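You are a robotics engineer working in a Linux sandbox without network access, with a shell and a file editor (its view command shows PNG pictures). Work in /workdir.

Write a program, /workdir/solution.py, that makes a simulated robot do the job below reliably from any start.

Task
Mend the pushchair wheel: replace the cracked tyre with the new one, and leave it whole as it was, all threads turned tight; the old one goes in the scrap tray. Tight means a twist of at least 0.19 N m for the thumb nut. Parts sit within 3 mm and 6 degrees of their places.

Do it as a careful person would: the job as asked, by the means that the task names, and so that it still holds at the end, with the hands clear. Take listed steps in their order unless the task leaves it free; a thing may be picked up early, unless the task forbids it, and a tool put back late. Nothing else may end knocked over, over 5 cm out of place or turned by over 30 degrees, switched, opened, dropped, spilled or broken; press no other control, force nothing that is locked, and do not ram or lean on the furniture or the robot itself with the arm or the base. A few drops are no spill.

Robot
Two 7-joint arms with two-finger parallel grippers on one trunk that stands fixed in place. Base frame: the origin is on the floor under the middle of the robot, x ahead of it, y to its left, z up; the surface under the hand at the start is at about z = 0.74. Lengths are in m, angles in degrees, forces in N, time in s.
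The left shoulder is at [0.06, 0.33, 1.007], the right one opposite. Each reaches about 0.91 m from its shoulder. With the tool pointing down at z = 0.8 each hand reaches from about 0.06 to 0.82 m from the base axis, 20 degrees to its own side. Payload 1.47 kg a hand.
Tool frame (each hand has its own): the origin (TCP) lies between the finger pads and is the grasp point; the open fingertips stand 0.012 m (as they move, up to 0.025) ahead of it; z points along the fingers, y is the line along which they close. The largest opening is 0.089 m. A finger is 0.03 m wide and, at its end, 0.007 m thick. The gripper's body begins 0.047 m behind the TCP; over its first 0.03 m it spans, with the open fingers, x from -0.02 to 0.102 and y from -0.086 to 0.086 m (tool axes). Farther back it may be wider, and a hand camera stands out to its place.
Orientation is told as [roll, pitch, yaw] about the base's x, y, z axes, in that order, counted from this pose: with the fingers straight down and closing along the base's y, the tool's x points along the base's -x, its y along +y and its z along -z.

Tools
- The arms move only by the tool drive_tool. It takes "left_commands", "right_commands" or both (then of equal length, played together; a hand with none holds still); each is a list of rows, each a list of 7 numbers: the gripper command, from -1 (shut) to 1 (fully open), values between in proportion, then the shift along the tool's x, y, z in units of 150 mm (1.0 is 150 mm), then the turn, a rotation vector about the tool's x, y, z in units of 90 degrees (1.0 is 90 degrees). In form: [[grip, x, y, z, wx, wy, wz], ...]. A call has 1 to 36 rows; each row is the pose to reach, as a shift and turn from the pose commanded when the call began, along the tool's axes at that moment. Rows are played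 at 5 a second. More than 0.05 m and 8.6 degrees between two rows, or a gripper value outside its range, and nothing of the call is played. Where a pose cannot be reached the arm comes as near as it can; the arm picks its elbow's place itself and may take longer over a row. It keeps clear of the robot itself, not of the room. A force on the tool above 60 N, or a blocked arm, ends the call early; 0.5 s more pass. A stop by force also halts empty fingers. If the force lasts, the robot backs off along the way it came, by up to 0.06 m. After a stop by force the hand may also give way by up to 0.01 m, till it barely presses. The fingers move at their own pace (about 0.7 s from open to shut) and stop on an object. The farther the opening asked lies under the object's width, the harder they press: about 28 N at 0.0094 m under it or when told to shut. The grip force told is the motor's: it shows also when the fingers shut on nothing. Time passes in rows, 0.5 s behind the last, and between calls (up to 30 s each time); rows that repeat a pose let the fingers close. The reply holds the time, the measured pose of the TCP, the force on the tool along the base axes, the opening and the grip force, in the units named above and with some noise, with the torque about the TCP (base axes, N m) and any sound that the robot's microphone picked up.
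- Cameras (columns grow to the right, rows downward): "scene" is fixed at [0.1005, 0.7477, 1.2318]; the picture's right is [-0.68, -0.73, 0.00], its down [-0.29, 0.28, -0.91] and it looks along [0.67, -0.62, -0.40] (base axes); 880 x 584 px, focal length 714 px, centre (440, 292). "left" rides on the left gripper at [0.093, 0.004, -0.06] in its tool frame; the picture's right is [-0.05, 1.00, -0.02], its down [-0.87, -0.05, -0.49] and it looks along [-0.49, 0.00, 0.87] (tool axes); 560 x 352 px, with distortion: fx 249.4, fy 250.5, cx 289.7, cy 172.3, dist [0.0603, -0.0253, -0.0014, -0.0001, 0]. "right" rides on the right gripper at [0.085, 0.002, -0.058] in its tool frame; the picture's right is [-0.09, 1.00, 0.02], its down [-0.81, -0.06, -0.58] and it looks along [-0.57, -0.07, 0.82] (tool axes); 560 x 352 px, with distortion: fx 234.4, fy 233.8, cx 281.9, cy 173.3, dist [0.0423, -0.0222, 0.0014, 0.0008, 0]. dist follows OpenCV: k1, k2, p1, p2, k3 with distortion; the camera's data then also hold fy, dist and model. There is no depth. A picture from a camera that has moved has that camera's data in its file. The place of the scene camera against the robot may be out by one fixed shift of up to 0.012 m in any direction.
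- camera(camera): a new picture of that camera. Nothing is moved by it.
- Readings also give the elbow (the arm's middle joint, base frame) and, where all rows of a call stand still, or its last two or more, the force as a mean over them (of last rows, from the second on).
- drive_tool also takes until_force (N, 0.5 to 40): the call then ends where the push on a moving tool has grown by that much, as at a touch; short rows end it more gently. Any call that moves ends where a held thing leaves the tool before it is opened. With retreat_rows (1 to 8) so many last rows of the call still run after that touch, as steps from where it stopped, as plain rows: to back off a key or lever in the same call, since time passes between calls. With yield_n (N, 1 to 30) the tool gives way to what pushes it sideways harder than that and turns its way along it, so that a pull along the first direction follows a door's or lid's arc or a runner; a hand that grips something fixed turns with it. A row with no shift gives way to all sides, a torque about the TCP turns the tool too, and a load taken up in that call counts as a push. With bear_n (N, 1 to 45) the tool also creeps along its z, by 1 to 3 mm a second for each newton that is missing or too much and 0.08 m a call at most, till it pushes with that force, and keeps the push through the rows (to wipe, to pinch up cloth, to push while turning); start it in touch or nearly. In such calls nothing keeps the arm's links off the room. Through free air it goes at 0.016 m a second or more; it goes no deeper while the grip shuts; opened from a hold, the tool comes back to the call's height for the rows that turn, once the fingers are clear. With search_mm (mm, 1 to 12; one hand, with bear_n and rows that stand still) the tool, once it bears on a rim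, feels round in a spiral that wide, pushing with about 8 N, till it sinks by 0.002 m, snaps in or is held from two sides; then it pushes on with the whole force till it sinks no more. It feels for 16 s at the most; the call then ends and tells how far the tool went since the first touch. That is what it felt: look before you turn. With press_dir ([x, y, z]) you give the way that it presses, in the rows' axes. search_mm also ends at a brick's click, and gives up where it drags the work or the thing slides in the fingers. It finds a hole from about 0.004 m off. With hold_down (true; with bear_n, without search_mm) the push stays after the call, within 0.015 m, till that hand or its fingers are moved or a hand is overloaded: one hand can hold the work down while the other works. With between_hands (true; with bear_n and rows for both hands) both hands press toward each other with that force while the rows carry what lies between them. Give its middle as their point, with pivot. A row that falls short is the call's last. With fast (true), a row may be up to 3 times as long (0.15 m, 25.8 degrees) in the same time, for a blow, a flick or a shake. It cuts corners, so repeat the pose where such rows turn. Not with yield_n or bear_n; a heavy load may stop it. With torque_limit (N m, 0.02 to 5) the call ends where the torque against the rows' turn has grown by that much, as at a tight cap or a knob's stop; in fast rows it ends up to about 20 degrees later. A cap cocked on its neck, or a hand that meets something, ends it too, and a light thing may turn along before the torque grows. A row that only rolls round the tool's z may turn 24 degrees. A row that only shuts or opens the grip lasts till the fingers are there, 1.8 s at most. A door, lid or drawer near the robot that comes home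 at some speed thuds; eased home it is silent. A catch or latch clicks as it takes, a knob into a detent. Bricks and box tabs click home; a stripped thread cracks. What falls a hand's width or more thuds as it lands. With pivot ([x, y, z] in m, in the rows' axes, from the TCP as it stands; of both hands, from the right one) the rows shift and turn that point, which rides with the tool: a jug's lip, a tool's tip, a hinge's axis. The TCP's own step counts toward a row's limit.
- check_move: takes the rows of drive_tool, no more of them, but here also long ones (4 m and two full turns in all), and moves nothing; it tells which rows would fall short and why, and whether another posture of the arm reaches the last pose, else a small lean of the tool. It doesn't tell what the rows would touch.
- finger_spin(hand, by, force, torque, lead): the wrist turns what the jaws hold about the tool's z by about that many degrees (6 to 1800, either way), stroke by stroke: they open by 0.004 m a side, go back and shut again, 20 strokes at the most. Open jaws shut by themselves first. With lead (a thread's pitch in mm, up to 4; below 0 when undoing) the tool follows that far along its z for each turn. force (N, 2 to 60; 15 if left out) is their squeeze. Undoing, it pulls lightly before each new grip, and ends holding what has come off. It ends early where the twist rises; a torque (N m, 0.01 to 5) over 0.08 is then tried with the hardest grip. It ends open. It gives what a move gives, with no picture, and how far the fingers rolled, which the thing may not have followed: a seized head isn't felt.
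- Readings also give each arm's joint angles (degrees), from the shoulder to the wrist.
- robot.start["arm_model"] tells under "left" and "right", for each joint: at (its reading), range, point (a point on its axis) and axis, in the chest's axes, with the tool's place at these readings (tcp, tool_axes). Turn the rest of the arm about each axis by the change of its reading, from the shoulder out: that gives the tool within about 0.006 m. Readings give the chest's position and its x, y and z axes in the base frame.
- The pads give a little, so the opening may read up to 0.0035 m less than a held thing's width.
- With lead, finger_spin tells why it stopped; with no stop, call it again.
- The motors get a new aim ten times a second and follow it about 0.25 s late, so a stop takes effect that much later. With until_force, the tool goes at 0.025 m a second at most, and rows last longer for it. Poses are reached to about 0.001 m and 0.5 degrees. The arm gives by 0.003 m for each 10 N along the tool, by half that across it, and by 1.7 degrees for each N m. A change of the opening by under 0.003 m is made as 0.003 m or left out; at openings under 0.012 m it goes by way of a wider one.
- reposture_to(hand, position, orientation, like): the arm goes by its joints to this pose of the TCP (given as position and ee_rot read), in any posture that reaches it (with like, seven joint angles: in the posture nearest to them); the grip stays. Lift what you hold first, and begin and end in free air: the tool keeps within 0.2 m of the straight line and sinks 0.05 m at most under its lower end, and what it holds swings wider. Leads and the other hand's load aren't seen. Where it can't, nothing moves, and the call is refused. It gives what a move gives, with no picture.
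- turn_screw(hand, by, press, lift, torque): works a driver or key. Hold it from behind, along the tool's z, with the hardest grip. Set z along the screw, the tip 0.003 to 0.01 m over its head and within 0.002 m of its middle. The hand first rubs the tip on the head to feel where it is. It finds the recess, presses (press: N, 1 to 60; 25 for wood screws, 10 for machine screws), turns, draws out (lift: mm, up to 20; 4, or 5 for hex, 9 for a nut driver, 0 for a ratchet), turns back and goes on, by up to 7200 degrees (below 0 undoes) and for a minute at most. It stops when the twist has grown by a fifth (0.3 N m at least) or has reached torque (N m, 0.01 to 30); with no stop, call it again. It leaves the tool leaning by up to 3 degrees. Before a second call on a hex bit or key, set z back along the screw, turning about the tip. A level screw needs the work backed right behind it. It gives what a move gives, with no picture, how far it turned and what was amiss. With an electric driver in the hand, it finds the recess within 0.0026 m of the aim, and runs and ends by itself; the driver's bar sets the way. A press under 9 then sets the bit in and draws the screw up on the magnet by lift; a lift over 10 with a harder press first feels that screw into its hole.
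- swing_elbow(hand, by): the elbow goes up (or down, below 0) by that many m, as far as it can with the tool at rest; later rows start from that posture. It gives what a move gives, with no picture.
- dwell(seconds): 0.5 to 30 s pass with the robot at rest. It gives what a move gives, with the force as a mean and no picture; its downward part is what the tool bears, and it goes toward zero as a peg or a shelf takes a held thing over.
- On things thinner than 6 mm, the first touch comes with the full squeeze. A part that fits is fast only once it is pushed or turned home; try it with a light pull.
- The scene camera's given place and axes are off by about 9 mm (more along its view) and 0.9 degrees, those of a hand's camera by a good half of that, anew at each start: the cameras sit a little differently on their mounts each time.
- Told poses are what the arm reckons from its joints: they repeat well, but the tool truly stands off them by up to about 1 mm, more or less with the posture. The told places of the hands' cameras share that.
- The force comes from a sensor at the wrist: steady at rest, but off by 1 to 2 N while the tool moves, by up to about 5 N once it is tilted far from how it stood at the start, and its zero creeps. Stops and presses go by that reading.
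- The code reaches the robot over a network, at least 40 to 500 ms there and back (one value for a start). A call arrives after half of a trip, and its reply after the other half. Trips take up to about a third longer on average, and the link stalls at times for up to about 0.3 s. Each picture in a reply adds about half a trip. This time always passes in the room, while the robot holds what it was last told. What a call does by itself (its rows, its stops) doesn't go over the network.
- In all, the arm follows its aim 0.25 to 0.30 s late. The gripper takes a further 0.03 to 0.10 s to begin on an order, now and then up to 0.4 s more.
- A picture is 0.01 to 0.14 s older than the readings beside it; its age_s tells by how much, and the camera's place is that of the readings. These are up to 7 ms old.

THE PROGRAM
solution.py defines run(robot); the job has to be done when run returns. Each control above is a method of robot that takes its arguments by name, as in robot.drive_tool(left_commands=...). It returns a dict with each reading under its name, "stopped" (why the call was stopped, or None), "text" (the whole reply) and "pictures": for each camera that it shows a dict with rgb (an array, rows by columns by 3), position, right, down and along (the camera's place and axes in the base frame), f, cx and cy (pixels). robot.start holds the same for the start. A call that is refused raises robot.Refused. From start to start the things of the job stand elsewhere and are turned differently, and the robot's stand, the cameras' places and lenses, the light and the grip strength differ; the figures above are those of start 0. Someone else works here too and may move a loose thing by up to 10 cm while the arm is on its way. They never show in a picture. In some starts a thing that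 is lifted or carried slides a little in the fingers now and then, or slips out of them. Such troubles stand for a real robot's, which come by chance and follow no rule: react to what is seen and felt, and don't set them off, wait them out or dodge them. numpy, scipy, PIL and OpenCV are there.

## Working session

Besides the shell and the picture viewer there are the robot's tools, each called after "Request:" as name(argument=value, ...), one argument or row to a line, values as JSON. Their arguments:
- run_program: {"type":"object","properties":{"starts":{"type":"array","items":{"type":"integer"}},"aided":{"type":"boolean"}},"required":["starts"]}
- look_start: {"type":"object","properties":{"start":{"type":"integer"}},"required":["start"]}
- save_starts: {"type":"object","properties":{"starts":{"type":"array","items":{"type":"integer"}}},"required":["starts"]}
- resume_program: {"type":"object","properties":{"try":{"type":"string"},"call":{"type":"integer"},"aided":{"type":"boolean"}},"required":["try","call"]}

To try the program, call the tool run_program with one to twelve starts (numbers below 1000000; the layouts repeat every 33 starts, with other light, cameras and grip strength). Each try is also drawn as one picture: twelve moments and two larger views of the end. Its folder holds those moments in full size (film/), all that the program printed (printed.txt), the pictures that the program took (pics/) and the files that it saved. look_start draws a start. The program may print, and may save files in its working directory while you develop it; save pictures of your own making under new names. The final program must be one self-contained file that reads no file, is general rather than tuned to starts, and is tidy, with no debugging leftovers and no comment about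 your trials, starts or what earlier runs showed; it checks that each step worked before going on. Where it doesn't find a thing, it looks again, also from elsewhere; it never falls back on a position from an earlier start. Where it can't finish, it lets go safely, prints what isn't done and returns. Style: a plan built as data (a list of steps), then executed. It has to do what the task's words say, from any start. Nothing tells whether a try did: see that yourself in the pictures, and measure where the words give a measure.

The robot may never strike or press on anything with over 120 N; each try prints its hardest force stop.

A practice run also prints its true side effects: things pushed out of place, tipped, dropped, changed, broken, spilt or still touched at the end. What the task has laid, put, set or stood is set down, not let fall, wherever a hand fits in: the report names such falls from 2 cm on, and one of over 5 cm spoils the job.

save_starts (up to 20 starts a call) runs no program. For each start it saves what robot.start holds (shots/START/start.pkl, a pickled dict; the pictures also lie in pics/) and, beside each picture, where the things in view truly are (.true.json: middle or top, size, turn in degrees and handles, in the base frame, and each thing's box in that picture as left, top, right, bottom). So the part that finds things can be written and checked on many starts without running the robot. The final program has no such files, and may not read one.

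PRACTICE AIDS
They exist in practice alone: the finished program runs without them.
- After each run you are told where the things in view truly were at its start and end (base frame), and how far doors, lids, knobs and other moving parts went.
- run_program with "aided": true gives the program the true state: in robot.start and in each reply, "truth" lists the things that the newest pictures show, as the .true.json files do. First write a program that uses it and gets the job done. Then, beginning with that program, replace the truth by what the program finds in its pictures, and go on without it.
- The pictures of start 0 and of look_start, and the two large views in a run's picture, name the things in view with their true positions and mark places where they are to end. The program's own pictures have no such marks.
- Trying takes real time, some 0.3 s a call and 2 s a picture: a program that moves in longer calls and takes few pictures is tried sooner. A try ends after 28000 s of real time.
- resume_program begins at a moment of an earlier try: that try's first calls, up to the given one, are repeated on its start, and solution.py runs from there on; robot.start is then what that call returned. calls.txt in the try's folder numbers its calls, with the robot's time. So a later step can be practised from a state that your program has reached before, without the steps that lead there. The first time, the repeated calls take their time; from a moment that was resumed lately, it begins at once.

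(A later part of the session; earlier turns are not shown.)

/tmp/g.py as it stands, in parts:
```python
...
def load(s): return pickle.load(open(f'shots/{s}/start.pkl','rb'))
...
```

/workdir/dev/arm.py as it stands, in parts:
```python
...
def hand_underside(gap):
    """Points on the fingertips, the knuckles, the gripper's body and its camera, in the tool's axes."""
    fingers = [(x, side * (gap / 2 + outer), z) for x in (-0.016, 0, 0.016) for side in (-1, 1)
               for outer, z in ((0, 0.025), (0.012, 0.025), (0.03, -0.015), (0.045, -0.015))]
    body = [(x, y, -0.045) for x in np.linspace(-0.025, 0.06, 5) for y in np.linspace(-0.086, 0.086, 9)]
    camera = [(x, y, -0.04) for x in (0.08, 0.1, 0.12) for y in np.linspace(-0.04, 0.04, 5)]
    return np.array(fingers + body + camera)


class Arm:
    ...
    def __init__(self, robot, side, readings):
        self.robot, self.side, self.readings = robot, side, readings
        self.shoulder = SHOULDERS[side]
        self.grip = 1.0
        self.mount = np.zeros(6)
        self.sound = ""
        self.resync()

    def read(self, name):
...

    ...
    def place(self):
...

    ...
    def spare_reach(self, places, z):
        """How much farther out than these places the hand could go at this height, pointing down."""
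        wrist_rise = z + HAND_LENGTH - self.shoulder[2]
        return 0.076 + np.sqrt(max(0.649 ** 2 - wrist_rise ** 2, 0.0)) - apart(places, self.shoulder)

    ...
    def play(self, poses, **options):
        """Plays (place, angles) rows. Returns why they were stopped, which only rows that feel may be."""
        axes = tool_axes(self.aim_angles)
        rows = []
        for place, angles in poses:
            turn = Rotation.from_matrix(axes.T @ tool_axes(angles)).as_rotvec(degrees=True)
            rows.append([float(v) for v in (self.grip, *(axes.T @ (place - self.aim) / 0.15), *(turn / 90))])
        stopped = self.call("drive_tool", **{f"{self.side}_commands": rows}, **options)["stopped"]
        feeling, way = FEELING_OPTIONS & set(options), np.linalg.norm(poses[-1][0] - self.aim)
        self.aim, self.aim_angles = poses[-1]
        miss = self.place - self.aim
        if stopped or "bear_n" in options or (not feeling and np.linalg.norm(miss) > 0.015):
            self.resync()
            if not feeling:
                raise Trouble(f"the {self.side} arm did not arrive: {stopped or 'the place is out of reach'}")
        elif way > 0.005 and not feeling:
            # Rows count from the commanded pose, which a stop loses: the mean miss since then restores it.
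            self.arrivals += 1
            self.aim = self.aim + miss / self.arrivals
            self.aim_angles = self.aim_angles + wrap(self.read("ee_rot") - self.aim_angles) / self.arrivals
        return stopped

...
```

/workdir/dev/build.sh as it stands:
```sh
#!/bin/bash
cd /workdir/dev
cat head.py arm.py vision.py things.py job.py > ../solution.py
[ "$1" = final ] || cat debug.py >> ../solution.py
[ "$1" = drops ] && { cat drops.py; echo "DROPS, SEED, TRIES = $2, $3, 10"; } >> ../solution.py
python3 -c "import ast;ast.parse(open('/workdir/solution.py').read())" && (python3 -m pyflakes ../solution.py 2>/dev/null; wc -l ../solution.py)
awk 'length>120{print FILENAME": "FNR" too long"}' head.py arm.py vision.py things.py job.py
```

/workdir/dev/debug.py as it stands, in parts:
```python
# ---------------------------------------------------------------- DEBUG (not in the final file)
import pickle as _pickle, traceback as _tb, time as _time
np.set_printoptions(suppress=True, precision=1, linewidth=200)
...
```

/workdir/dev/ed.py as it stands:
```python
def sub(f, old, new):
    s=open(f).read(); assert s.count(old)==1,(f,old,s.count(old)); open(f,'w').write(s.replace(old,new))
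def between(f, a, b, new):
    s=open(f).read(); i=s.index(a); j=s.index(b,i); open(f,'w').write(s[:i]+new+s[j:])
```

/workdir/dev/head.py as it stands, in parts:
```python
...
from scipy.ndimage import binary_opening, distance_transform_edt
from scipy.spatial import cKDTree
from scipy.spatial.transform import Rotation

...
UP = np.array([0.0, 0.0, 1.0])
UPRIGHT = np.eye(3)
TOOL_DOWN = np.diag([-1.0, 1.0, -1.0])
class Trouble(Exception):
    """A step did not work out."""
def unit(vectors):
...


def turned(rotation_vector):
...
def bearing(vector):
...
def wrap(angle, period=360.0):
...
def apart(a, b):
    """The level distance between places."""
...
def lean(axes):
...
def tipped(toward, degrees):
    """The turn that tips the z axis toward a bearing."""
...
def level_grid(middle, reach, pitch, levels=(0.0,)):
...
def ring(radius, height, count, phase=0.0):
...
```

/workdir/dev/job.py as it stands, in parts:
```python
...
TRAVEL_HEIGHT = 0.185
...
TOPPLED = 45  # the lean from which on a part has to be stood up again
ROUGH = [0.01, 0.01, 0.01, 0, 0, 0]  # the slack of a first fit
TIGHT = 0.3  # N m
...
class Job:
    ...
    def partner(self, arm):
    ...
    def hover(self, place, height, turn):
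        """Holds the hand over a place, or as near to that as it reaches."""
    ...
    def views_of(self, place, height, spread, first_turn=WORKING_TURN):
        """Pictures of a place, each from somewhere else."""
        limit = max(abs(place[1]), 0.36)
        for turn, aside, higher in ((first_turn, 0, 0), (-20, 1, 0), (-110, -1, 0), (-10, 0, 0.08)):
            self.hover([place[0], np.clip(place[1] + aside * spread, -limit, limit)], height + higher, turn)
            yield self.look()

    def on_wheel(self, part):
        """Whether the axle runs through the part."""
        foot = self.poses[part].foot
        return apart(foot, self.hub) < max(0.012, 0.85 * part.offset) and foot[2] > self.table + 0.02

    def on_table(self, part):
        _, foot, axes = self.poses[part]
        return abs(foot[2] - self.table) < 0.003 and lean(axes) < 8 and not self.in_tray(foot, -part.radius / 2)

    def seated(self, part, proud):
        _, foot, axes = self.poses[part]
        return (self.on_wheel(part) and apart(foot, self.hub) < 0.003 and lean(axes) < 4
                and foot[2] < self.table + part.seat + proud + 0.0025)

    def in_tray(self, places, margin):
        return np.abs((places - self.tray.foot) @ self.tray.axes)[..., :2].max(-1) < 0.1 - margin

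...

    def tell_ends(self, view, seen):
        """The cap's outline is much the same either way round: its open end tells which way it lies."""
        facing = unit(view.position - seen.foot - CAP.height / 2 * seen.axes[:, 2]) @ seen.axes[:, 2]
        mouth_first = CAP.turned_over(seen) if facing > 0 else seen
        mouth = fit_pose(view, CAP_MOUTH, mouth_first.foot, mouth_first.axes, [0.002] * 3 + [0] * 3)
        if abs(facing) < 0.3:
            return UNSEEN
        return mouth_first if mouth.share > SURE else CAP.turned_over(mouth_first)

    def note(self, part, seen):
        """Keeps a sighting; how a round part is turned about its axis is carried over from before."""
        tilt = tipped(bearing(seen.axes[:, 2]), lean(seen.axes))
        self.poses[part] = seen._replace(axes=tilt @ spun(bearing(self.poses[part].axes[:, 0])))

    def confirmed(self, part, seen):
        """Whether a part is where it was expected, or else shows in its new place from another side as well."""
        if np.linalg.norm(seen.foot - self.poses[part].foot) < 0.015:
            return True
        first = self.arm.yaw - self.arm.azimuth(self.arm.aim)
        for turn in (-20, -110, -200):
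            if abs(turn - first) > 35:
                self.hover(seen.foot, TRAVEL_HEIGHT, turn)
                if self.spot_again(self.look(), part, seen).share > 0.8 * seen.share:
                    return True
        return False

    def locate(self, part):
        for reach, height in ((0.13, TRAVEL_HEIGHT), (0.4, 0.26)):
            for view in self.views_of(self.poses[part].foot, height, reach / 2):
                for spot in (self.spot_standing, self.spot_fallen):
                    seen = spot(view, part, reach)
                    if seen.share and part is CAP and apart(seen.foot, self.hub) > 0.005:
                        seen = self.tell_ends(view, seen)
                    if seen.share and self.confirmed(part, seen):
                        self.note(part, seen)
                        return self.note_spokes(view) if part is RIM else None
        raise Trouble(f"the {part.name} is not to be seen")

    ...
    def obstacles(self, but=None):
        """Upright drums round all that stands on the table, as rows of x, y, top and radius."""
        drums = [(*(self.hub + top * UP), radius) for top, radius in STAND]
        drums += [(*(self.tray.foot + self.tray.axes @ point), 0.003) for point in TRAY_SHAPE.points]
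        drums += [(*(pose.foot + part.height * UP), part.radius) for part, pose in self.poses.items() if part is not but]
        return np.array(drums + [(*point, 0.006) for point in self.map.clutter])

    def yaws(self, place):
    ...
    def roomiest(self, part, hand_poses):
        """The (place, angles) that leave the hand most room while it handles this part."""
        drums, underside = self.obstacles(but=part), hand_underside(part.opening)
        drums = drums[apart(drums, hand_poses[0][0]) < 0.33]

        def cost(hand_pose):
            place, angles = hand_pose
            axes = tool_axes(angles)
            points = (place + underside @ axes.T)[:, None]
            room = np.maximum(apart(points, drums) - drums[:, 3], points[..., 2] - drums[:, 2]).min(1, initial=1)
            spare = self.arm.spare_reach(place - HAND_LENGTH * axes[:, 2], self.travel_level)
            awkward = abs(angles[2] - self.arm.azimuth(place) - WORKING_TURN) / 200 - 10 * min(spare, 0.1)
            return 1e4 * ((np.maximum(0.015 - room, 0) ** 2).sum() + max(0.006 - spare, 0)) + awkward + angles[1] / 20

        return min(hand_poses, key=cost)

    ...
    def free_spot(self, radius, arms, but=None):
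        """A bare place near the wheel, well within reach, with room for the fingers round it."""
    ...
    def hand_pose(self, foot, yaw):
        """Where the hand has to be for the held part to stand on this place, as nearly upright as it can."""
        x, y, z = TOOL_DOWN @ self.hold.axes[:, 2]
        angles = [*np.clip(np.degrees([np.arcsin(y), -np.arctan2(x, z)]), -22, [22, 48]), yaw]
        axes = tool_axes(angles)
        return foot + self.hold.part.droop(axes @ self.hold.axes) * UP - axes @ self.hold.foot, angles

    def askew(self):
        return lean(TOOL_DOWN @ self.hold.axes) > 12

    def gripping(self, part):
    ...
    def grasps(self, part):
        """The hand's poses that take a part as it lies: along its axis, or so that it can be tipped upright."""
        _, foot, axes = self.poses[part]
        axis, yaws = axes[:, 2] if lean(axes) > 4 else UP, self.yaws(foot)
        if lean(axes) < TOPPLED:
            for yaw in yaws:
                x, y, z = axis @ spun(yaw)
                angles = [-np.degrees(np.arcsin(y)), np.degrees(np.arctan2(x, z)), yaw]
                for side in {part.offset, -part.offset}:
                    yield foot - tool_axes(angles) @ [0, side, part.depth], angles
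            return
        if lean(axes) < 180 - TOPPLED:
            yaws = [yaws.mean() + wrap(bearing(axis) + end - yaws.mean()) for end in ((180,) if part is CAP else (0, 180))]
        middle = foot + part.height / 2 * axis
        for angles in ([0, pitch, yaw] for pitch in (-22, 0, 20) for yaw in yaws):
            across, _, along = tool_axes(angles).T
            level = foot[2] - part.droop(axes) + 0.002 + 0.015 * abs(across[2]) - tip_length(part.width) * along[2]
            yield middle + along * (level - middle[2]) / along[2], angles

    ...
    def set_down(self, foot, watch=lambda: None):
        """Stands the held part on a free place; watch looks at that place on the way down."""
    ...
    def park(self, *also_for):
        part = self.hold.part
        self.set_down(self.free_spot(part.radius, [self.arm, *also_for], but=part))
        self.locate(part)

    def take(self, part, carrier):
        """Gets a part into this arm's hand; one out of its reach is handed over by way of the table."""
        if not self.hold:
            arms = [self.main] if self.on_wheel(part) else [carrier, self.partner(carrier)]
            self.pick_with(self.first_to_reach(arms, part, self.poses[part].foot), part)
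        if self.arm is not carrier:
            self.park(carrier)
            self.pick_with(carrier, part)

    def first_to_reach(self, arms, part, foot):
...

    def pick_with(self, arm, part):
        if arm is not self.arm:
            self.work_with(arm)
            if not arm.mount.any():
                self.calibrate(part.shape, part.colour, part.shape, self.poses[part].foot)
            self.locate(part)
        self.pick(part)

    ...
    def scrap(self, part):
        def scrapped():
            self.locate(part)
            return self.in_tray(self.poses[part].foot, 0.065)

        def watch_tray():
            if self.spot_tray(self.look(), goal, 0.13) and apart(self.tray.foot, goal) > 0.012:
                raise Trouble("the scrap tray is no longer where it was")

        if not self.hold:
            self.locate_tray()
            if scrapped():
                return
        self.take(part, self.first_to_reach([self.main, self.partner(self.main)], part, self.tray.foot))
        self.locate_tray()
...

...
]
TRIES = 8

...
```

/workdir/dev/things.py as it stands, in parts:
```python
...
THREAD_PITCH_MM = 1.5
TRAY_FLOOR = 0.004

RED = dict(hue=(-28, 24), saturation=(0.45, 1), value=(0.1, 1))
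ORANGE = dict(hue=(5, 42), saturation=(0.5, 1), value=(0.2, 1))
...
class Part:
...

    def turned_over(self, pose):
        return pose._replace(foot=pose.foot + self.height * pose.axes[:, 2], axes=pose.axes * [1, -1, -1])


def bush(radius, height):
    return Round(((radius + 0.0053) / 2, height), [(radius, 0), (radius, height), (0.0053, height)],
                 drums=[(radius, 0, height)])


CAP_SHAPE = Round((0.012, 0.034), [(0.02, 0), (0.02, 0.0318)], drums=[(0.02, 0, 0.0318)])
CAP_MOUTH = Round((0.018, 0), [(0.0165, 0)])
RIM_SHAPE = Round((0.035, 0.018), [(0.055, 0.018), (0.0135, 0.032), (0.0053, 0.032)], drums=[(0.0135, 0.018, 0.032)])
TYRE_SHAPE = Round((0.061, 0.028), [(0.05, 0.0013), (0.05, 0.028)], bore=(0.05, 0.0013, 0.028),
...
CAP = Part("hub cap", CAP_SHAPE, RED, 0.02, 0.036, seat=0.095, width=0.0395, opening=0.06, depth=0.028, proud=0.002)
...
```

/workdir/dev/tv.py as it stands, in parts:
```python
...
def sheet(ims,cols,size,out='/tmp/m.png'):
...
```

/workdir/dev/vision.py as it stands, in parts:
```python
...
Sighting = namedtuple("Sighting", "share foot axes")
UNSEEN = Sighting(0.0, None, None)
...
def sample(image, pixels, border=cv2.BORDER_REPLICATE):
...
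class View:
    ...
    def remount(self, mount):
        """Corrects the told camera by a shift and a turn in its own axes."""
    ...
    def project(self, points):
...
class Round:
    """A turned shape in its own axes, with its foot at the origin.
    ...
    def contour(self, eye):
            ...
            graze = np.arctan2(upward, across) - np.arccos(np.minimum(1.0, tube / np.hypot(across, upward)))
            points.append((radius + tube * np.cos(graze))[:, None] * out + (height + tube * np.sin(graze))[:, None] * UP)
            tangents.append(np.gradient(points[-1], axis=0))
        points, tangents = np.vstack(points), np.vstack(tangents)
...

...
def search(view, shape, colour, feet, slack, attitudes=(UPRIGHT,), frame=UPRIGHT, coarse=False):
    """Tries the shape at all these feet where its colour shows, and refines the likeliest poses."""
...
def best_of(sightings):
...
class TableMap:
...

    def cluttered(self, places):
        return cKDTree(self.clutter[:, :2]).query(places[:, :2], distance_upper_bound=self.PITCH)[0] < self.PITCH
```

```bash
cd /workdir/dev; mkdir -p bak2; cp head.py arm.py vision.py things.py job.py bak2/; cat > /tmp/e.py <<'E'
import sys; sys.path.insert(0,'/workdir/dev')
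from ed import *
J='job.py'
between(J,'    def tell_ends(','    def note(self','''    def tell_ends(self, view, seen):
        """The cap's outline is much the same either way round, but its open end is darker than its lip."""
        facing = unit(view.position - seen.foot - CAP.height / 2 * seen.axes[:, 2]) @ seen.axes[:, 2]
        if abs(facing) < 0.35:
            return UNSEEN
        _, foot, axes = mouth_first = CAP.turned_over(seen) if facing > 0 else seen
        inside, lip = (np.median(sample(view.rgb, view.project(foot + ring(radius, 0.002, 24) @ axes.T))[:, 0])
                       for radius in (0.008, 0.0185))
        return mouth_first if inside < 0.75 * lip else CAP.turned_over(mouth_first)

''')
sub('things.py','CAP_MOUTH = Round((0.018, 0), [(0.0165, 0)])\n','')
sub(J,'''        for turn, aside, higher in ((first_turn, 0, 0), (-20, 1, 0), (-110, -1, 0), (-10, 0, 0.08)):
''','''        for turn, aside, higher in ((first_turn, 0, 0), (-20, 1, 0), (-110, -1, 0),
                                    (-190, 0, 0.05), (-270, 0, 0.05), (-350, 0, 0.08)):
''')
sub(J,'''                self.hover(seen.foot, TRAVEL_HEIGHT, turn)
''','''                self.hover(seen.foot, 0.23, turn)
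''')
sub(J,'((0.13, TRAVEL_HEIGHT), (0.4, 0.26)):\n            for view in self.views_of(self.poses[part].foot, height, reach / 2):','((0.13, TRAVEL_HEIGHT), (0.45, 0.24)):\n            for view in self.views_of(self.poses[part].foot, height, reach / 2):')
# reach
sub('arm.py','''        self.sound = ""
''','''        self.sound = ""
        self.caution = 0.0  # taken off the reach, after a place has proved too far
''')
sub('arm.py','''        return 0.076 + np.sqrt(max(0.649 ** 2 - wrist_rise ** 2, 0.0)) - apart(places, self.shoulder)''','''        return 0.076 + np.sqrt(max(0.649 ** 2 - wrist_rise ** 2, 0.0)) - apart(places, self.shoulder) - self.caution''')
sub('arm.py','''            if not feeling:
                raise''','''            if not feeling:
                self.caution = min(self.caution + 0.01 * (not stopped), 0.04)
                raise''')
between(J,'''            arms = [self.main] if self.on_wheel(part)''','    def pick_with','''            foot = self.poses[part].foot
            self.pick_with(self.main if self.on_wheel(part) else self.arm_for(foot, carrier, part.offset), part)
        if self.arm is not carrier:
            self.park(carrier)
            self.pick_with(carrier, part)

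    def arm_for(self, foot, preferred, overhang):
        """An arm that comes within this overhang of a place."""
        for arm in (preferred, self.partner(preferred)):
            if arm.spare_reach(foot, self.table + TRAVEL_HEIGHT) + overhang > 0.008:
                return arm
        raise Trouble("neither arm reaches far enough")

''')
sub(J,'self.first_to_reach([self.main, self.partner(self.main)], part, self.tray.foot)','self.arm_for(self.tray.foot, self.main, part.offset / 2)')
# room for standing a part up
sub(J,'''        drums = drums[apart(drums, hand_poses[0][0]) < 0.33]
''','''        drums = drums[apart(drums, hand_poses[0][0]) < 0.33]
        if self.hold and self.askew(90):
            # The part will be picked up once more, with the hand leaning the other way.
            underside = np.vstack([underside, underside @ turned(np.radians([0, np.ptp(PITCHES), 0]))])
''')
sub(J,'''    def askew(self):
        return lean(TOOL_DOWN @ self.hold.axes) > 12
''','''    def askew(self, by=12):
        return lean(TOOL_DOWN @ self.hold.axes) > by
''')
sub(J,'-22, [22, 48]), yaw]','[-22, PITCHES[0]], [22, PITCHES[1]]), yaw]')
sub(J,'for pitch in (-22, 0, 20)','for pitch in (PITCHES[0], 0, 20)')
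sub(J,'ROUGH = [','PITCHES = (-22, 48)  # between which the hand keeps clear of the table\nROUGH = [')
sub(J,'''        self.set_down(self.free_spot(part.radius, [self.arm, *also_for], but=part))
''','''        self.set_down(self.free_spot(0.072 if self.askew(TOPPLED) else part.radius, [self.arm, *also_for], but=part))
''')
sub('arm.py','''    return np.array(fingers + body + camera)''','''    return np.vstack([fingers + body + camera] + [ring(0.045, z, 8) for z in (-0.09, -0.13, -0.17)])''')
sub('arm.py',"the gripper's body and its camera, in","the gripper's body, its camera and the wrist, in")
sub(J,'TRIES = 8','TRIES = 10')
sub('vision.py','''
    def cluttered(self, places):
        return cKDTree(self.clutter[:, :2]).query(places[:, :2], distance_upper_bound=self.PITCH)[0] < self.PITCH
''','')
sub('head.py','from scipy.spatial import cKDTree\n','')
sub('debug.py','import pickle as _pickle','from scipy.spatial import cKDTree\nimport pickle as _pickle')
sub('vision.py','''            points.append((radius + tube * np.cos(graze))[:, None] * out + (height + tube * np.sin(graze))[:, None] * UP)
''','''            points.append((radius + tube * np.cos(graze))[:, None] * out + np.outer(height + tube * np.sin(graze), UP))
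''')
sub(J,'''        drums += [(*(pose.foot + part.height * UP), part.radius) for part, pose in self.poses.items() if part is not but]
''','''        drums += [(*(pose.foot + part.height * UP), part.radius)
                  for part, pose in self.poses.items() if part is not but]
''')
sub(J,'''            yaws = [yaws.mean() + wrap(bearing(axis) + end - yaws.mean()) for end in ((180,) if part is CAP else (0, 180))]
''','''            ends = np.array([180] if part is CAP else [0, 180])
            yaws = yaws.mean() + wrap(bearing(axis) + ends - yaws.mean())
''')
E
python3 /tmp/e.py; ./build.sh drops 1 1; cd ..; cat > /tmp/a.py <<'E'
import sys; sys.path.insert(0,'dev'); from tv import *
import re
L=open('runs/018_start3/log.txt').read()
for f in sorted(glob.glob('runs/018_start3/v*locate*'))+sorted(glob.glob('runs/019_start*/v01[0-5]*locate*')):
    v=ld(f); v.remount(v.d['mount']); t=v.d['truth']['hub cap']; c=np.array(t['centre'])
    if 'hub cap' not in v.d['now']: continue
    atts=[UPRIGHT] if t['tilt']<10 or t['tilt']>170 else [tipped(a,90) for a in range(0,360,15)]
    s=best_of(search(v,CAP.shape,RED,level_grid(c-0.018*a[:,2],0.004,0.002),[0.005,0.005,0.0005,0,0,0.2],[a]) for a in atts)
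    if s.share<0.6: continue
    facing = unit(v.position - s.foot - CAP.height / 2 * s.axes[:, 2]) @ s.axes[:, 2]
    _, foot, axes = CAP.turned_over(s) if facing > 0 else s
    inside, lip = (np.median(sample(v.rgb, v.project(foot + ring(radius, 0.002, 24) @ axes.T))[:, 0]) for radius in (0.008, 0.0185))
    print(f[5:-11],t['tilt'],'%.2f f%.2f r%.2f'%(s.share,abs(facing),inside/lip),end=' | ')
E
python3 /tmp/a.py
```

```text
1400 ../solution.py
018_start3/v007 0 0.93 f0.82 r1.00 | 018_start3/v011 180 0.92 f0.97 r0.26 | 018_start3/v018 90 0.79 f0.36 r1.05 | 018_start3/v020 90 0.77 f0.31 r1.03 | 018_start3/v026 90 0.77 f0.30 r1.08 | 018_start3/v027 90 0.79 f0.29 r1.05 | 018_start3/v028 90 0.75 f0.36 r1.11 | 018_start3/v034 89 0.77 f0.30 r1.04 | 018_start3/v035 89 0.82 f0.38 r1.09 | 018_start3/v036 89 0.83 f0.31 r1.02 | 018_start3/v038 89 0.80 f0.31 r1.07 | 018_start3/v039 89 0.82 f0.37 r1.10 | 018_start3/v046 180 0.84 f0.92 r0.41 | 018_start3/v048 180 0.85 f0.93 r0.41 | 018_start3/v054 90 0.81 f0.36 r1.03 | 018_start3/v056 90 0.80 f0.31 r1.06 | 018_start3/v060 180 0.70 f0.99 r0.34 | 018_start3/v061 180 0.80 f0.92 r0.39 | 018_start3/v068 90 0.83 f0.36 r1.05 | 018_start3/v070 90 0.80 f0.31 r1.03 | 019_start0/v013 0 0.96 f0.93 r1.05 | 019_start0/v014 0 0.97 f0.81 r1.03 | 019_start1/v013 0 0.97 f0.94 r1.07 | 019_start10/v013 0 0.96 f0.93 r1.08 | 019_start10/v014 0 0.94 f0.78 r1.00 | 019_start11/v013 0 0.97 f0.94 r1.11 | 019_start11/v014 0 0.95 f0.83 r1.09 | 019_start21/v013 0 0.88 f0.93 r1.07 | 019_start3/v013 0 0.97 f0.93 r1.09 | 019_start3/v014 0 0.98 f0.77 r1.00 | 019_start5/v013 0 0.92 f0.93 r1.16 | 019_start5/v014 0 0.98 f0.83 r1.08 | 019_start9/v013 0 0.96 f0.94 r1.09 | 019_start9/v014 0 0.97 f0.72 r1.06 | 
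```

```bash
cd /workdir/dev; cat > /tmp/e.py <<'E'
import sys; sys.path.insert(0,'/workdir/dev')
from ed import *
J='job.py'
between(J,'''        facing = unit(view.position - seen.foot - CAP''','    def note(self','''        share, foot, axes = seen
        facing = unit(view.position - foot - CAP_WALL / 2 * axes[:, 2]) @ axes[:, 2]
        if abs(facing) < 0.27:
            return UNSEEN
        end = foot + CAP_WALL * axes[:, 2] * (facing > 0)
        inside, lip = (np.median(sample(view.rgb, view.project(end + ring(radius, 0, 24) @ axes.T))[:, 0])
                       for radius in (0.008, 0.0185))
        if (inside < 0.8 * lip) != (facing > 0):
            return seen
        length = np.interp(abs(axes[2, 2]), [0, 1], [CAP_WALL, CAP.height])
        return Sighting(share, foot + length * axes[:, 2], axes * [1, -1, -1])

''')
between('things.py','''
    def turned_over''','''

def bush''','')
sub('things.py','TRAY_FLOOR = 0.004\n','TRAY_FLOOR = 0.004\nCAP_WALL = 0.0318  # its height without the dome\n')
sub('things.py','[(0.02, 0), (0.02, 0.0318)], drums=[(0.02, 0, 0.0318)]','[(0.02, 0), (0.02, CAP_WALL)], drums=[(0.02, 0, CAP_WALL)]')
E
python3 /tmp/e.py; ./build.sh drops 1 1; sed -n 28,42p things.py
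```

```text
1402 ../solution.py
    offset: float = 0.0  # of its axis beside the TCP: a tyre is taken by its wall
    entry: float = AXLE_TOP  # of its foot over the table, where it begins to slide on
    proud: float = 0.0  # over its seat, until it is turned or pressed home

    def droop(self, axes):
        """How far its lowest point lies under its foot in this attitude."""
        return self.radius * np.hypot(*axes[:2, 2]) + self.height * max(-axes[2, 2], 0.0)


def bush(radius, height):
    return Round(((radius + 0.0053) / 2, height), [(radius, 0), (radius, height), (0.0053, height)],
                 drums=[(radius, 0, height)])


CAP_SHAPE = Round((0.012, 0.034), [(0.02, 0), (0.02, CAP_WALL)], drums=[(0.02, 0, CAP_WALL)])
```

Request:
run_program(
  starts=[12,14,15,16,17,18,19,20],
  aided=true,
)

```text
start 12: the program ran to its end; ended at 2917 s after 1108 calls; force stops 0; side effects: none; picture: runs/020_start12/film.png
truly, at the start (base frame, m): new tyre middle [0.62, -0.285, 0.752], turned -26.0 degrees; outer rim middle [0.649, -0.078, 0.813], turned -96.0 degrees; hub cap middle [0.649, -0.078, 0.85], turned -96.0 degrees; cracked tyre middle [0.649, -0.078, 0.796], turned -96.0 degrees; scrap top [0.677, 0.082, 0.741], turned -97.0 degrees; scrap tray middle [0.677, 0.082, 0.751], turned -97.0 degrees
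truly, at the end (base frame, m): inner rim middle [0.649, -0.078, 0.786], turned -101.0 degrees; new tyre middle [0.649, -0.077, 0.796], turned -7.0 degrees; outer rim middle [0.649, -0.078, 0.813], turned -95.0 degrees; axle spacer middle [0.393, 0.008, 0.748], turned 102.0 degrees; thumb nut middle [0.649, -0.078, 0.846], turned 103.0 degrees; hub cap middle [0.649, -0.078, 0.85], turned -2.0 degrees; cracked tyre middle [0.679, 0.081, 0.756], turned -44.0 degrees; scrap top [0.678, 0.082, 0.741], turned -97.0 degrees
The wheel is mended, and the cracked tyre lies in the scrap tray.

start 14: the program ran to its end; ended at 1686 s after 696 calls; force stops 0; side effects: wr nut was dropped, not set down; wr rim out was dropped, not set down; picture: runs/020_start14/film.png
truly, at the start (base frame, m): new tyre middle [0.554, 0.37, 0.764], turned -75.0 degrees; outer rim middle [0.644, 0.162, 0.825], turned -81.0 degrees; hub cap middle [0.644, 0.162, 0.862], turned -81.0 degrees; cracked tyre middle [0.644, 0.162, 0.808], turned -81.0 degrees; scrap top [0.63, -0.107, 0.753], turned -70.0 degrees
truly, at the end (base frame, m): new tyre middle [0.645, 0.162, 0.808], turned -74.0 degrees; outer rim middle [0.645, 0.162, 0.825], turned -90.0 degrees; hub cap middle [0.644, 0.162, 0.862], turned -140.0 degrees; cracked tyre middle [0.631, -0.11, 0.768], turned -133.0 degrees; scrap top [0.63, -0.109, 0.753], turned -70.0 degrees
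The wheel is mended, and the cracked tyre lies in the scrap tray.

start 15: the program ran to its end; ended at 966 s after 418 calls; force stops 0; side effects: none; picture: runs/020_start15/film.png
truly, at the start (base frame, m): new tyre middle [0.592, 0.326, 0.762], turned -85.0 degrees; outer rim middle [0.644, 0.146, 0.823], turned -85.0 degrees; hub cap middle [0.644, 0.146, 0.86], turned -85.0 degrees; cracked tyre middle [0.644, 0.146, 0.806], turned -85.0 degrees; scrap top [0.636, -0.054, 0.751], turned -111.0 degrees; scrap tray middle [0.636, -0.054, 0.761], turned -111.0 degrees
truly, at the end (base frame, m): new tyre middle [0.643, 0.147, 0.806], turned -111.0 degrees; outer rim middle [0.644, 0.146, 0.823], turned -29.0 degrees; axle spacer middle [0.561, 0.191, 0.752], turned -94.0 degrees; thumb nut middle [0.536, 0.17, 0.754], turned 107.0 degrees; hub cap middle [0.438, 0.069, 0.765], turned -173.0 degrees; cracked tyre middle [0.639, -0.056, 0.766], turned 152.0 degrees; scrap top [0.639, -0.056, 0.751], turned -111.0 degrees
Not done: fit the spacer; fit the thumb nut and turn it tight; fit the hub cap and press it home; take the hands clear

start 16: the program ran to its end; ended at 1015 s after 440 calls; force stops 0; side effects: none; picture: runs/020_start16/film.png
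truly, at the start (base frame, m): new tyre middle [0.655, -0.006, 0.751], turned -115.0 degrees; outer rim middle [0.625, 0.243, 0.812], turned -81.0 degrees; hub cap middle [0.625, 0.243, 0.849], turned -81.0 degrees; cracked tyre middle [0.625, 0.243, 0.795], turned -81.0 degrees; scrap top [0.603, 0.462, 0.74], turned -85.0 degrees; scrap tray middle [0.603, 0.462, 0.75], turned -85.0 degrees
truly, at the end (base frame, m): new tyre middle [0.626, 0.243, 0.795], turned -85.0 degrees; outer rim middle [0.626, 0.243, 0.812], turned -80.0 degrees; hub cap middle [0.625, 0.243, 0.849], turned 130.0 degrees; cracked tyre middle [0.61, 0.461, 0.755], turned -46.0 degrees; scrap top [0.606, 0.461, 0.74], turned -85.0 degrees
The wheel is mended, and the cracked tyre lies in the scrap tray.

start 17: the program ran to its end; ended at 1544 s after 649 calls; force stops 1, the hardest at 60 N; side effects: none; picture: runs/020_start17/film.png
truly, at the start (base frame, m): new tyre middle [0.637, 0.371, 0.76], turned -25.0 degrees; outer rim middle [0.635, 0.159, 0.821], turned -92.0 degrees; hub cap middle [0.635, 0.159, 0.858], turned -92.0 degrees; cracked tyre middle [0.635, 0.159, 0.804], turned -92.0 degrees; scrap top [0.649, -0.067, 0.749], turned -73.0 degrees
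truly, at the end (base frame, m): new tyre middle [0.635, 0.159, 0.804], turned -83.0 degrees; outer rim middle [0.635, 0.159, 0.821], turned -91.0 degrees; axle spacer middle [0.441, 0.285, 0.756], turned 120.0 degrees; thumb nut middle [0.439, 0.217, 0.752], turned 173.0 degrees; hub cap middle [0.443, 0.073, 0.764], turned -69.0 degrees; cracked tyre middle [0.651, -0.064, 0.764], turned -124.0 degrees; scrap top [0.65, -0.066, 0.749], turned -73.0 degrees
Not done: fit the spacer; fit the thumb nut and turn it tight; fit the hub cap and press it home; take the hands clear

start 18: the program ran to its end; ended at 996 s after 411 calls; force stops 0; side effects: wr tyre old was dropped, not set down; picture: runs/020_start18/film.png
truly, at the start (base frame, m): inner rim middle [0.618, 0.085, 0.789], turned -89.0 degrees; new tyre middle [0.57, 0.315, 0.755], turned 42.0 degrees; outer rim middle [0.618, 0.085, 0.816], turned -89.0 degrees; hub cap middle [0.618, 0.085, 0.853], turned -89.0 degrees; cracked tyre middle [0.618, 0.085, 0.799], turned -89.0 degrees; scrap top [0.635, -0.138, 0.744], turned -89.0 degrees
truly, at the end (base frame, m): inner rim middle [0.619, 0.085, 0.789], turned -89.0 degrees; new tyre middle [0.57, 0.315, 0.755], turned 42.0 degrees; outer rim middle [0.415, -0.097, 0.756], turned -116.0 degrees; axle spacer middle [0.533, -0.022, 0.745], turned -3.0 degrees; thumb nut middle [0.475, 0.167, 0.747], turned 109.0 degrees; hub cap middle [0.416, 0.034, 0.758], turned 109.0 degrees; cracked tyre middle [0.539, -0.033, 0.772], turned -99.0 degrees; scrap top [0.637, -0.139, 0.744], turned -89.0 degrees
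Not done: put the cracked tyre in the scrap tray; fit the new tyre; fit the outer rim; fit the spacer; fit the thumb nut and turn it tight; fit the hub cap and press it home; take the hands clear

start 19: the program ran to its end; ended at 470 s after 143 calls; force stops 0; side effects: none; picture: runs/020_start19/film.png
truly, at the start (base frame, m): new tyre middle [0.631, 0.311, 0.751], turned -100.0 degrees; outer rim middle [0.658, 0.159, 0.812], turned -77.0 degrees; hub cap middle [0.658, 0.159, 0.849], turned -77.0 degrees; cracked tyre middle [0.658, 0.159, 0.795], turned -77.0 degrees; scrap top [0.681, -0.082, 0.74], turned -64.0 degrees
truly, at the end (base frame, m): new tyre middle [0.631, 0.311, 0.751], turned -100.0 degrees; outer rim middle [0.659, 0.159, 0.812], turned -78.0 degrees; axle spacer middle [0.659, 0.159, 0.833], turned -78.0 degrees; thumb nut middle [0.624, 0.16, 0.821], turned 148.0 degrees; hub cap middle [0.528, 0.066, 0.754], turned 76.0 degrees; cracked tyre middle [0.658, 0.159, 0.795], turned -77.0 degrees; scrap top [0.681, -0.082, 0.74], turned -64.0 degrees
Not done: unscrew the thumb nut; take the spacer off; take the outer rim off; put the cracked tyre in the scrap tray; fit the new tyre; fit the outer rim; fit the spacer; fit the thumb nut and turn it tight; fit the hub cap and press it home; take the hands clear

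start 20: the program ran to its end; ended at 767 s after 269 calls; force stops 0; side effects: wr tyre old was dropped, not set down; picture: runs/020_start20/film.png
truly, at the start (base frame, m): new tyre middle [0.702, 0.378, 0.756], turned -63.0 degrees; outer rim middle [0.695, 0.116, 0.817], turned -94.0 degrees; hub cap middle [0.695, 0.116, 0.854], turned -94.0 degrees; cracked tyre middle [0.695, 0.116, 0.8], turned -94.0 degrees; scrap top [0.661, -0.085, 0.745], turned -90.0 degrees; scrap tray middle [0.661, -0.085, 0.755], turned -90.0 degrees
truly, at the end (base frame, m): inner rim middle [0.695, 0.116, 0.79], turned -93.0 degrees; new tyre middle [0.702, 0.378, 0.756], turned -63.0 degrees; outer rim middle [0.563, 0.077, 0.757], turned -104.0 degrees; axle spacer middle [0.634, 0.25, 0.746], turned -152.0 degrees; thumb nut middle [0.549, 0.191, 0.748], turned 88.0 degrees; hub cap middle [0.489, 0.083, 0.759], turned 19.0 degrees; cracked tyre middle [0.674, 0.105, 0.799], turned -87.0 degrees; scrap top [0.661, -0.085, 0.745], turned -90.0 degrees
Not done: put the cracked tyre in the scrap tray; fit the new tyre; fit the outer rim; fit the spacer; fit the thumb nut and turn it tight; fit the hub cap and press it home; take the hands clear
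```

```bash
cd /workdir; dev/lg 020_start12 "== fit the spacer" 400 170 | grep -v "spot_fallen spacer False\|swing\|lift the hand" | sed -n '1,/== fit the thumb/p' | tail -32; for s in 12 14 15 16 17 18 19 20; do echo "-- $s"; grep TROUBLE runs/020_start$s/log.txt | grep -v purpose | sed 's/.*TROUBLE //; s/\[.*//' | cut -c1-90 | uniq -c | tr '\n' ';' | sed 's/  */ /g'; echo; done
```

```text
[1824] v267 spot_fallen spacer True 0.84 [-19.7 7.9 89.1] lean 89.1 err [239.4 -73.8 78.1] tilt 90 yaw 102.0 (2s)
[1833] v268 spot_again spacer False 0.00 true [-256.3 85.9 11.1] tilt 90 
[1838] v269 spot_again spacer False 0.00 true [-256.3 85.9 11.1] tilt 90 
[1844] v270 spot_standing spacer False 0.00 true [-256.3 85.9 11.1] tilt 90 
[1844] v270 spot_fallen spacer True 0.90 [-6.7 28.3 89.1] lean 90.2 err [245.1 -59.8 78.1] tilt 90 yaw 102.0 (3s)
[1856] v271 spot_again spacer False 0.00 true [-256.3 85.9 11.1] tilt 90 
[1860] v272 spot_again spacer False 0.00 true [-256.3 85.9 11.1] tilt 90 
[1864] v273 spot_again spacer False 0.00 true [-256.3 85.9 11.1] tilt 90 
[1870] v274 spot_standing spacer True 0.65 [353.5 23.9 -0. ] lean 0.0 err [609.9 -62. -6.1] tilt 90 yaw 102.0 
[1881] v275 spot_again spacer False 0.00 true [-256.3 85.9 11.1] tilt 90 
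[1885] v276 spot_again spacer False 0.00 true [-256.3 85.9 11.1] tilt 90 
[1889] v277 spot_again spacer False 0.00 true [-256.3 85.9 11.1] tilt 90 
[1889] v277 spot_fallen spacer True 0.86 [ 7.6 17.5 88.9] lean 89.7 err [258.9 -68. 77.8] tilt 90 yaw 102.0 (4s)
[1899] v278 spot_again spacer False 0.00 true [-256.3 85.9 11.1] tilt 90 
[1903] v279 spot_again spacer False 0.00 true [-256.3 85.9 11.1] tilt 90 
[1906] v280 spot_standing spacer True 0.64 [ 483.4 -124.5 0. ] lean 0.0 err [ 739.8 -210.3 -6. ] tilt 90 yaw 102.0 
[1909] v281 spot_again spacer False 0.00 true [-256.3 85.9 11.1] tilt 90 
[1913] v282 spot_again spacer False 0.00 true [-256.3 85.9 11.1] tilt 90 
[1917] v283 spot_again spacer False 0.00 true [-256.3 85.9 11.1] tilt 90 
[1938] v284 spot_standing spacer False 0.00 true [-256.3 85.9 11.1] tilt 90 
[1938] v284 spot_fallen spacer True 0.90 [-50.8 -38.6 89.1] lean 97.1 err [ 209.1 -121. 77.4] tilt 90 yaw 102.0 (16s)
[1959] v285 spot_again spacer True 0.65 [-51. -35.8 89. ] lean 99.3 err [ 208.9 -118.3 77.1] tilt 90 yaw 102.0 
[1963] v286 spot_again spacer False 0.00 true [-256.3 85.9 11.1] tilt 90 
[1966] v287 spot_standing spacer False 0.00 true [-256.3 85.9 11.1] tilt 90 
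[1977] v288 spot_standing spacer False 0.00 true [-256.3 85.9 11.1] tilt 90 
[1977] v288 spot_fallen spacer True 0.91 [-12.6 16.8 88.9] lean 92.1 err [240.9 -73.2 77.7] tilt 90 yaw 102.0 (8s)
[1992] v289 spot_again spacer False 0.00 true [-256.3 85.9 11.1] tilt 90 
[1995] v290 spot_again spacer False 0.00 true [-256.3 85.9 11.1] tilt 90 
[2002] v291 spot_standing spacer True 0.50 [-0. -0. 89.] lean 0.0 err [256.3 -85.9 82.9] tilt 90 yaw 102.0 
[2011] v292 spot_again spacer False 0.00 true [-256.3 85.9 11.1] tilt 90 
[2015] v293 spot_again spacer True 0.56 [ 3.1 1.2 89. ] lean 0.0 err [259.5 -84.7 82.9] tilt 90 yaw 102.0 
[2015] == fit the thumb nut and turn it tight
-- 12
 1 the outer rim did not come to rest where it should ; 1 the hand met something on the way to the spacer ; 1 neither arm reaches far enough ; 1 the fingers met something on the way to the spacer ; 1 the spacer is no longer where it was ; 1 the hand met something on the way to the spacer ; 1 the spacer is no longer where it was ; 1 neither arm reaches far enough ; 1 the thumb nut is not to be seen ; 5 the thumb nut is no longer where it was ; 1 the thumb nut sat askew in the fingers ; 2 the hub cap sat askew in the fingers ;
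-- 14
 1 the thumb nut does not stand on the table ; 1 the fingers met something on the way to the spacer ; 1 the spacer is no longer where it was ; 2 the fingers met something on the way to the spacer ; 1 the thumb nut sat askew in the fingers ; 1 the hub cap sat askew in the fingers ;
-- 15
 1 the hub cap does not stand on the table ; 4 the left arm did not arrive: the place is out of reach ; 1 the outer rim is no longer where it was ; 2 the left arm did not arrive: stopped in row 5 (left hand): the held thing left the tool; t; 1 the outer rim did not slide on ; 2 the spacer is no longer where it was ; 1 the fingers met something on the way to the spacer ; 7 the spacer is no longer where it was ;
-- 16
 1 the hub cap does not stand on the table ;
-- 17
 2 the hub cap does not stand on the table ; 1 the left arm did not arrive: the place is out of reach ; 1 the left arm did not arrive: stopped in row 1 (left hand): the force on the tool passed it; 1 the new tyre sat askew in the fingers ; 2 the spacer is no longer where it was ; 1 the hand met something on the way to the spacer ; 6 the spacer is no longer where it was ;
-- 18
 1 the hub cap does not stand on the table ; 9 the hand's camera does not show the work clearly ;
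-- 19
 9 the hand met something on the way to the thumb nut ;
-- 20
 1 the hub cap does not stand on the table ; 1 the left arm did not arrive: stopped in row 5 (left hand): the held thing left the tool; t; 9 the left arm did not arrive: the place is out of reach ;
```

```bash
cd /workdir; cat > dev/crops.py <<'E'
import sys; sys.path.insert(0,'/workdir/dev'); from tv import *
import re
def crop(f,c,half=0.035,size=166,label=''):
    v=ld(f); v.remount(v.d['mount'])
    if isinstance(c,str): c=np.array(v.d['truth'][c]['centre'])
    elif np.abs(c).max()>3: c=v.d['hub']+np.array(c)/1000
    p=v.project(c); r=max(4,int(half*v.picture['f']/np.linalg.norm(c-v.position)))
    im=cv2.getRectSubPix(v.rgb.astype(np.uint8),(2*r,2*r),tuple(map(float,p))); im=cv2.resize(im,(size,size),interpolation=cv2.INTER_CUBIC)
    cv2.putText(im,label or re.sub(r'.*start(\d+)/v(\d+).*',r'\1:\2',f),(2,12),0,0.4,(255,255,0)); return im
def F(run,n): return glob.glob('/workdir/runs/%s/v%03d_*'%(run,n))[0]
E
for s in 15 17; do dev/lg 020_start$s "== fit the spacer" 34 160 | grep -v "swing\|lift the hand\|== fit" | sed -n '7,$p'; done
```

```text
[ 860] v116 spot_standing spacer False 0.00 true [-83.1 44.3 5.1] tilt 0 
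[ 860] TROUBLE the spacer is no longer where it was ['mount', 'take', 'pick_with', 'pick', 'reach_for']
[ 867] v117 spot_standing spacer True 0.81 [-82.6 44.7 -0. ] lean 0.0 err [ 0.4 0.4 -0.2] tilt 0 yaw -94.0 
[ 867] roomiest spacer [-82.6 44.7 27.5] [ -0. 0. -10.]
[ 872] v118 spot_standing spacer True 0.66 [-82.7 44.9 0. ] lean 0.0 err [ 0.4 0.6 -0.1] tilt 0 yaw -94.0 
[ 875] TROUBLE the fingers met something on the way to the spacer ['mount', 'take', 'pick_with', 'pick', 'reach_for']
[ 881] v119 spot_standing spacer True 0.87 [-82.6 44.9 -0. ] lean 0.0 err [ 0.4 0.6 -0.2] tilt 0 yaw -94.0 
[ 881] roomiest spacer [-82.6 44.9 27.5] [ -0. 0. -10.]
[ 886] v120 spot_standing spacer False 0.00 true [-83.1 44.3 5.1] tilt 0 
[ 886] TROUBLE the spacer is no longer where it was ['mount', 'take', 'pick_with', 'pick', 'reach_for']
[ 893] v121 spot_standing spacer True 0.82 [-82.7 44.8 -0. ] lean 0.0 err [ 0.4 0.5 -0.2] tilt 0 yaw -94.0 
[ 893] roomiest spacer [-82.7 44.8 27.5] [ -0. 0. -10.]
[ 898] v122 spot_standing spacer False 0.00 true [-83.1 44.3 5.1] tilt 0 
[ 898] TROUBLE the spacer is no longer where it was ['mount', 'take', 'pick_with', 'pick', 'reach_for']
[ 905] v123 spot_standing spacer True 0.77 [-82.9 44.8 -0. ] lean 0.0 err [ 0.2 0.5 -0.2] tilt 0 yaw -94.0 
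[ 905] roomiest spacer [-82.9 44.8 27.5] [ -0. 0. -10.]
[ 910] v124 spot_standing spacer False 0.00 true [-83.1 44.3 5.1] tilt 0 
[ 814] DROP spacer [-18.8 16.6 158.1]
[ 817] TROUBLE dropped on purpose ['mount', 'put_on', 'carry', 'travel']
[ 819] v119 spot_standing spacer False 0.00 true [-118.6 99.3 162.9] tilt 0 
[ 819] v119 spot_fallen spacer True 0.79 [ 4.2 40.9 89.1] lean 94.7 err [117.9 -58.5 -74.2] tilt 0 yaw -100.0 (2s)
[ 824] v120 spot_again spacer False 0.00 true [-118.6 99.3 162.9] tilt 0 
[ 828] v121 spot_again spacer False 0.00 true [-193.6 126.3 10.9] tilt 90 
[ 832] v122 spot_again spacer False 0.00 true [-193.6 126.3 10.9] tilt 90 
[ 839] v123 spot_standing spacer False 0.00 true [-193.6 126.3 10.9] tilt 90 
[ 839] v123 spot_fallen spacer True 0.75 [47.2 58. 89.3] lean 105.6 err [241. -63.5 77.1] tilt 90 yaw 120.0 (2s)
[ 847] v124 spot_again spacer False 0.00 true [-193.6 126.3 10.9] tilt 90 
[ 850] v125 spot_again spacer False 0.00 true [-193.6 126.3 10.9] tilt 90 
[ 854] v126 spot_standing spacer False 0.00 true [-193.6 126.3 10.9] tilt 90 
[ 854] v126 spot_fallen spacer True 0.84 [35.9 58.1 11. ] lean 90.0 err [225.9 -71.6 0.2] tilt 90 yaw 120.0 (2s)
[ 860] v127 spot_again spacer False 0.00 true [-193.6 126.3 10.9] tilt 90 
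[ 867] v128 spot_again spacer False 0.00 true [-193.6 126.3 10.9] tilt 90 
[ 869] v129 spot_standing spacer False 0.00 true [-193.6 126.3 10.9] tilt 90 
[ 869] v129 spot_fallen spacer True 0.88 [-2.5 31.5 89. ] lean 110.8 err [195.8 -94.8 76.4] tilt 90 yaw 120.0 (2s)
[ 879] v130 spot_again spacer False 0.00 true [-193.6 126.3 10.9] tilt 90 
[ 883] v131 spot_again spacer True 0.55 [-2.5 29.3 89. ] lean 110.6 err [195.8 -97.1 76.4] tilt 90 yaw 120.0 
[ 888] v132 spot_standing spacer False 0.00 true [-193.6 126.3 10.9] tilt 90 
[ 888] v132 spot_fallen spacer True 0.82 [ 9.1 13.5 88.9] lean 88.8 err [ 198. -111.5 78.2] tilt 90 yaw 120.0 (2s)
[ 900] v133 spot_again spacer False 0.00 true [-193.6 126.3 10.9] tilt 90 
[ 904] v134 spot_again spacer False 0.00 true [-193.6 126.3 10.9] tilt 90 
[ 908] v135 spot_again spacer False 0.00 true [-193.6 126.3 10.9] tilt 90 
```

```bash
cd /workdir; cat > /tmp/a.py <<'E'
import sys; sys.path.insert(0,'dev'); from crops import *
S='axle spacer'
ims=[crop(F('020_start15',n),S) for n in (116,117,118,119,120)]
ims+=[crop(F('020_start12',n),c) for n,c in ((267,[-19.7,7.9,89]),(270,[-6.7,28,89]),(284,[-50.8,-38.6,89]),(291,[0,0,94]),(293,[0,0,94]),(274,[353,24,5]))]
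ims+=[crop(F('020_start17',126),[35.9,58.1,11])]
for run in ('020_start17','020_start12','020_start14'):
    k=0
    for f in sorted(glob.glob('runs/%s/v*pkl'%run)):
        d=pickle.load(open(f,'rb'))
        if S in d['now'] and 60<d['truth'][S]['tilt']<120:
            k+=1
            if k%2 and k<8: ims.append(crop(f,S))
for run in ('019_start3','019_start21','019_start1','019_start0','019_start5','019_start10'):
    L=open('runs/%s/log.txt'%run).read()
    m=re.findall(r'v(\d+) spot_standing spacer True ([\d.]+) \[ *-?0\.\d? +-?0\.\d? +9',L)
    for n,s in (m[0],m[-1]): ims.append(crop(F(run,int(n)),[0,0,97],label=s))
sheet(ims,6,166)
E
python3 /tmp/a.py
```

```text
(no output)
```

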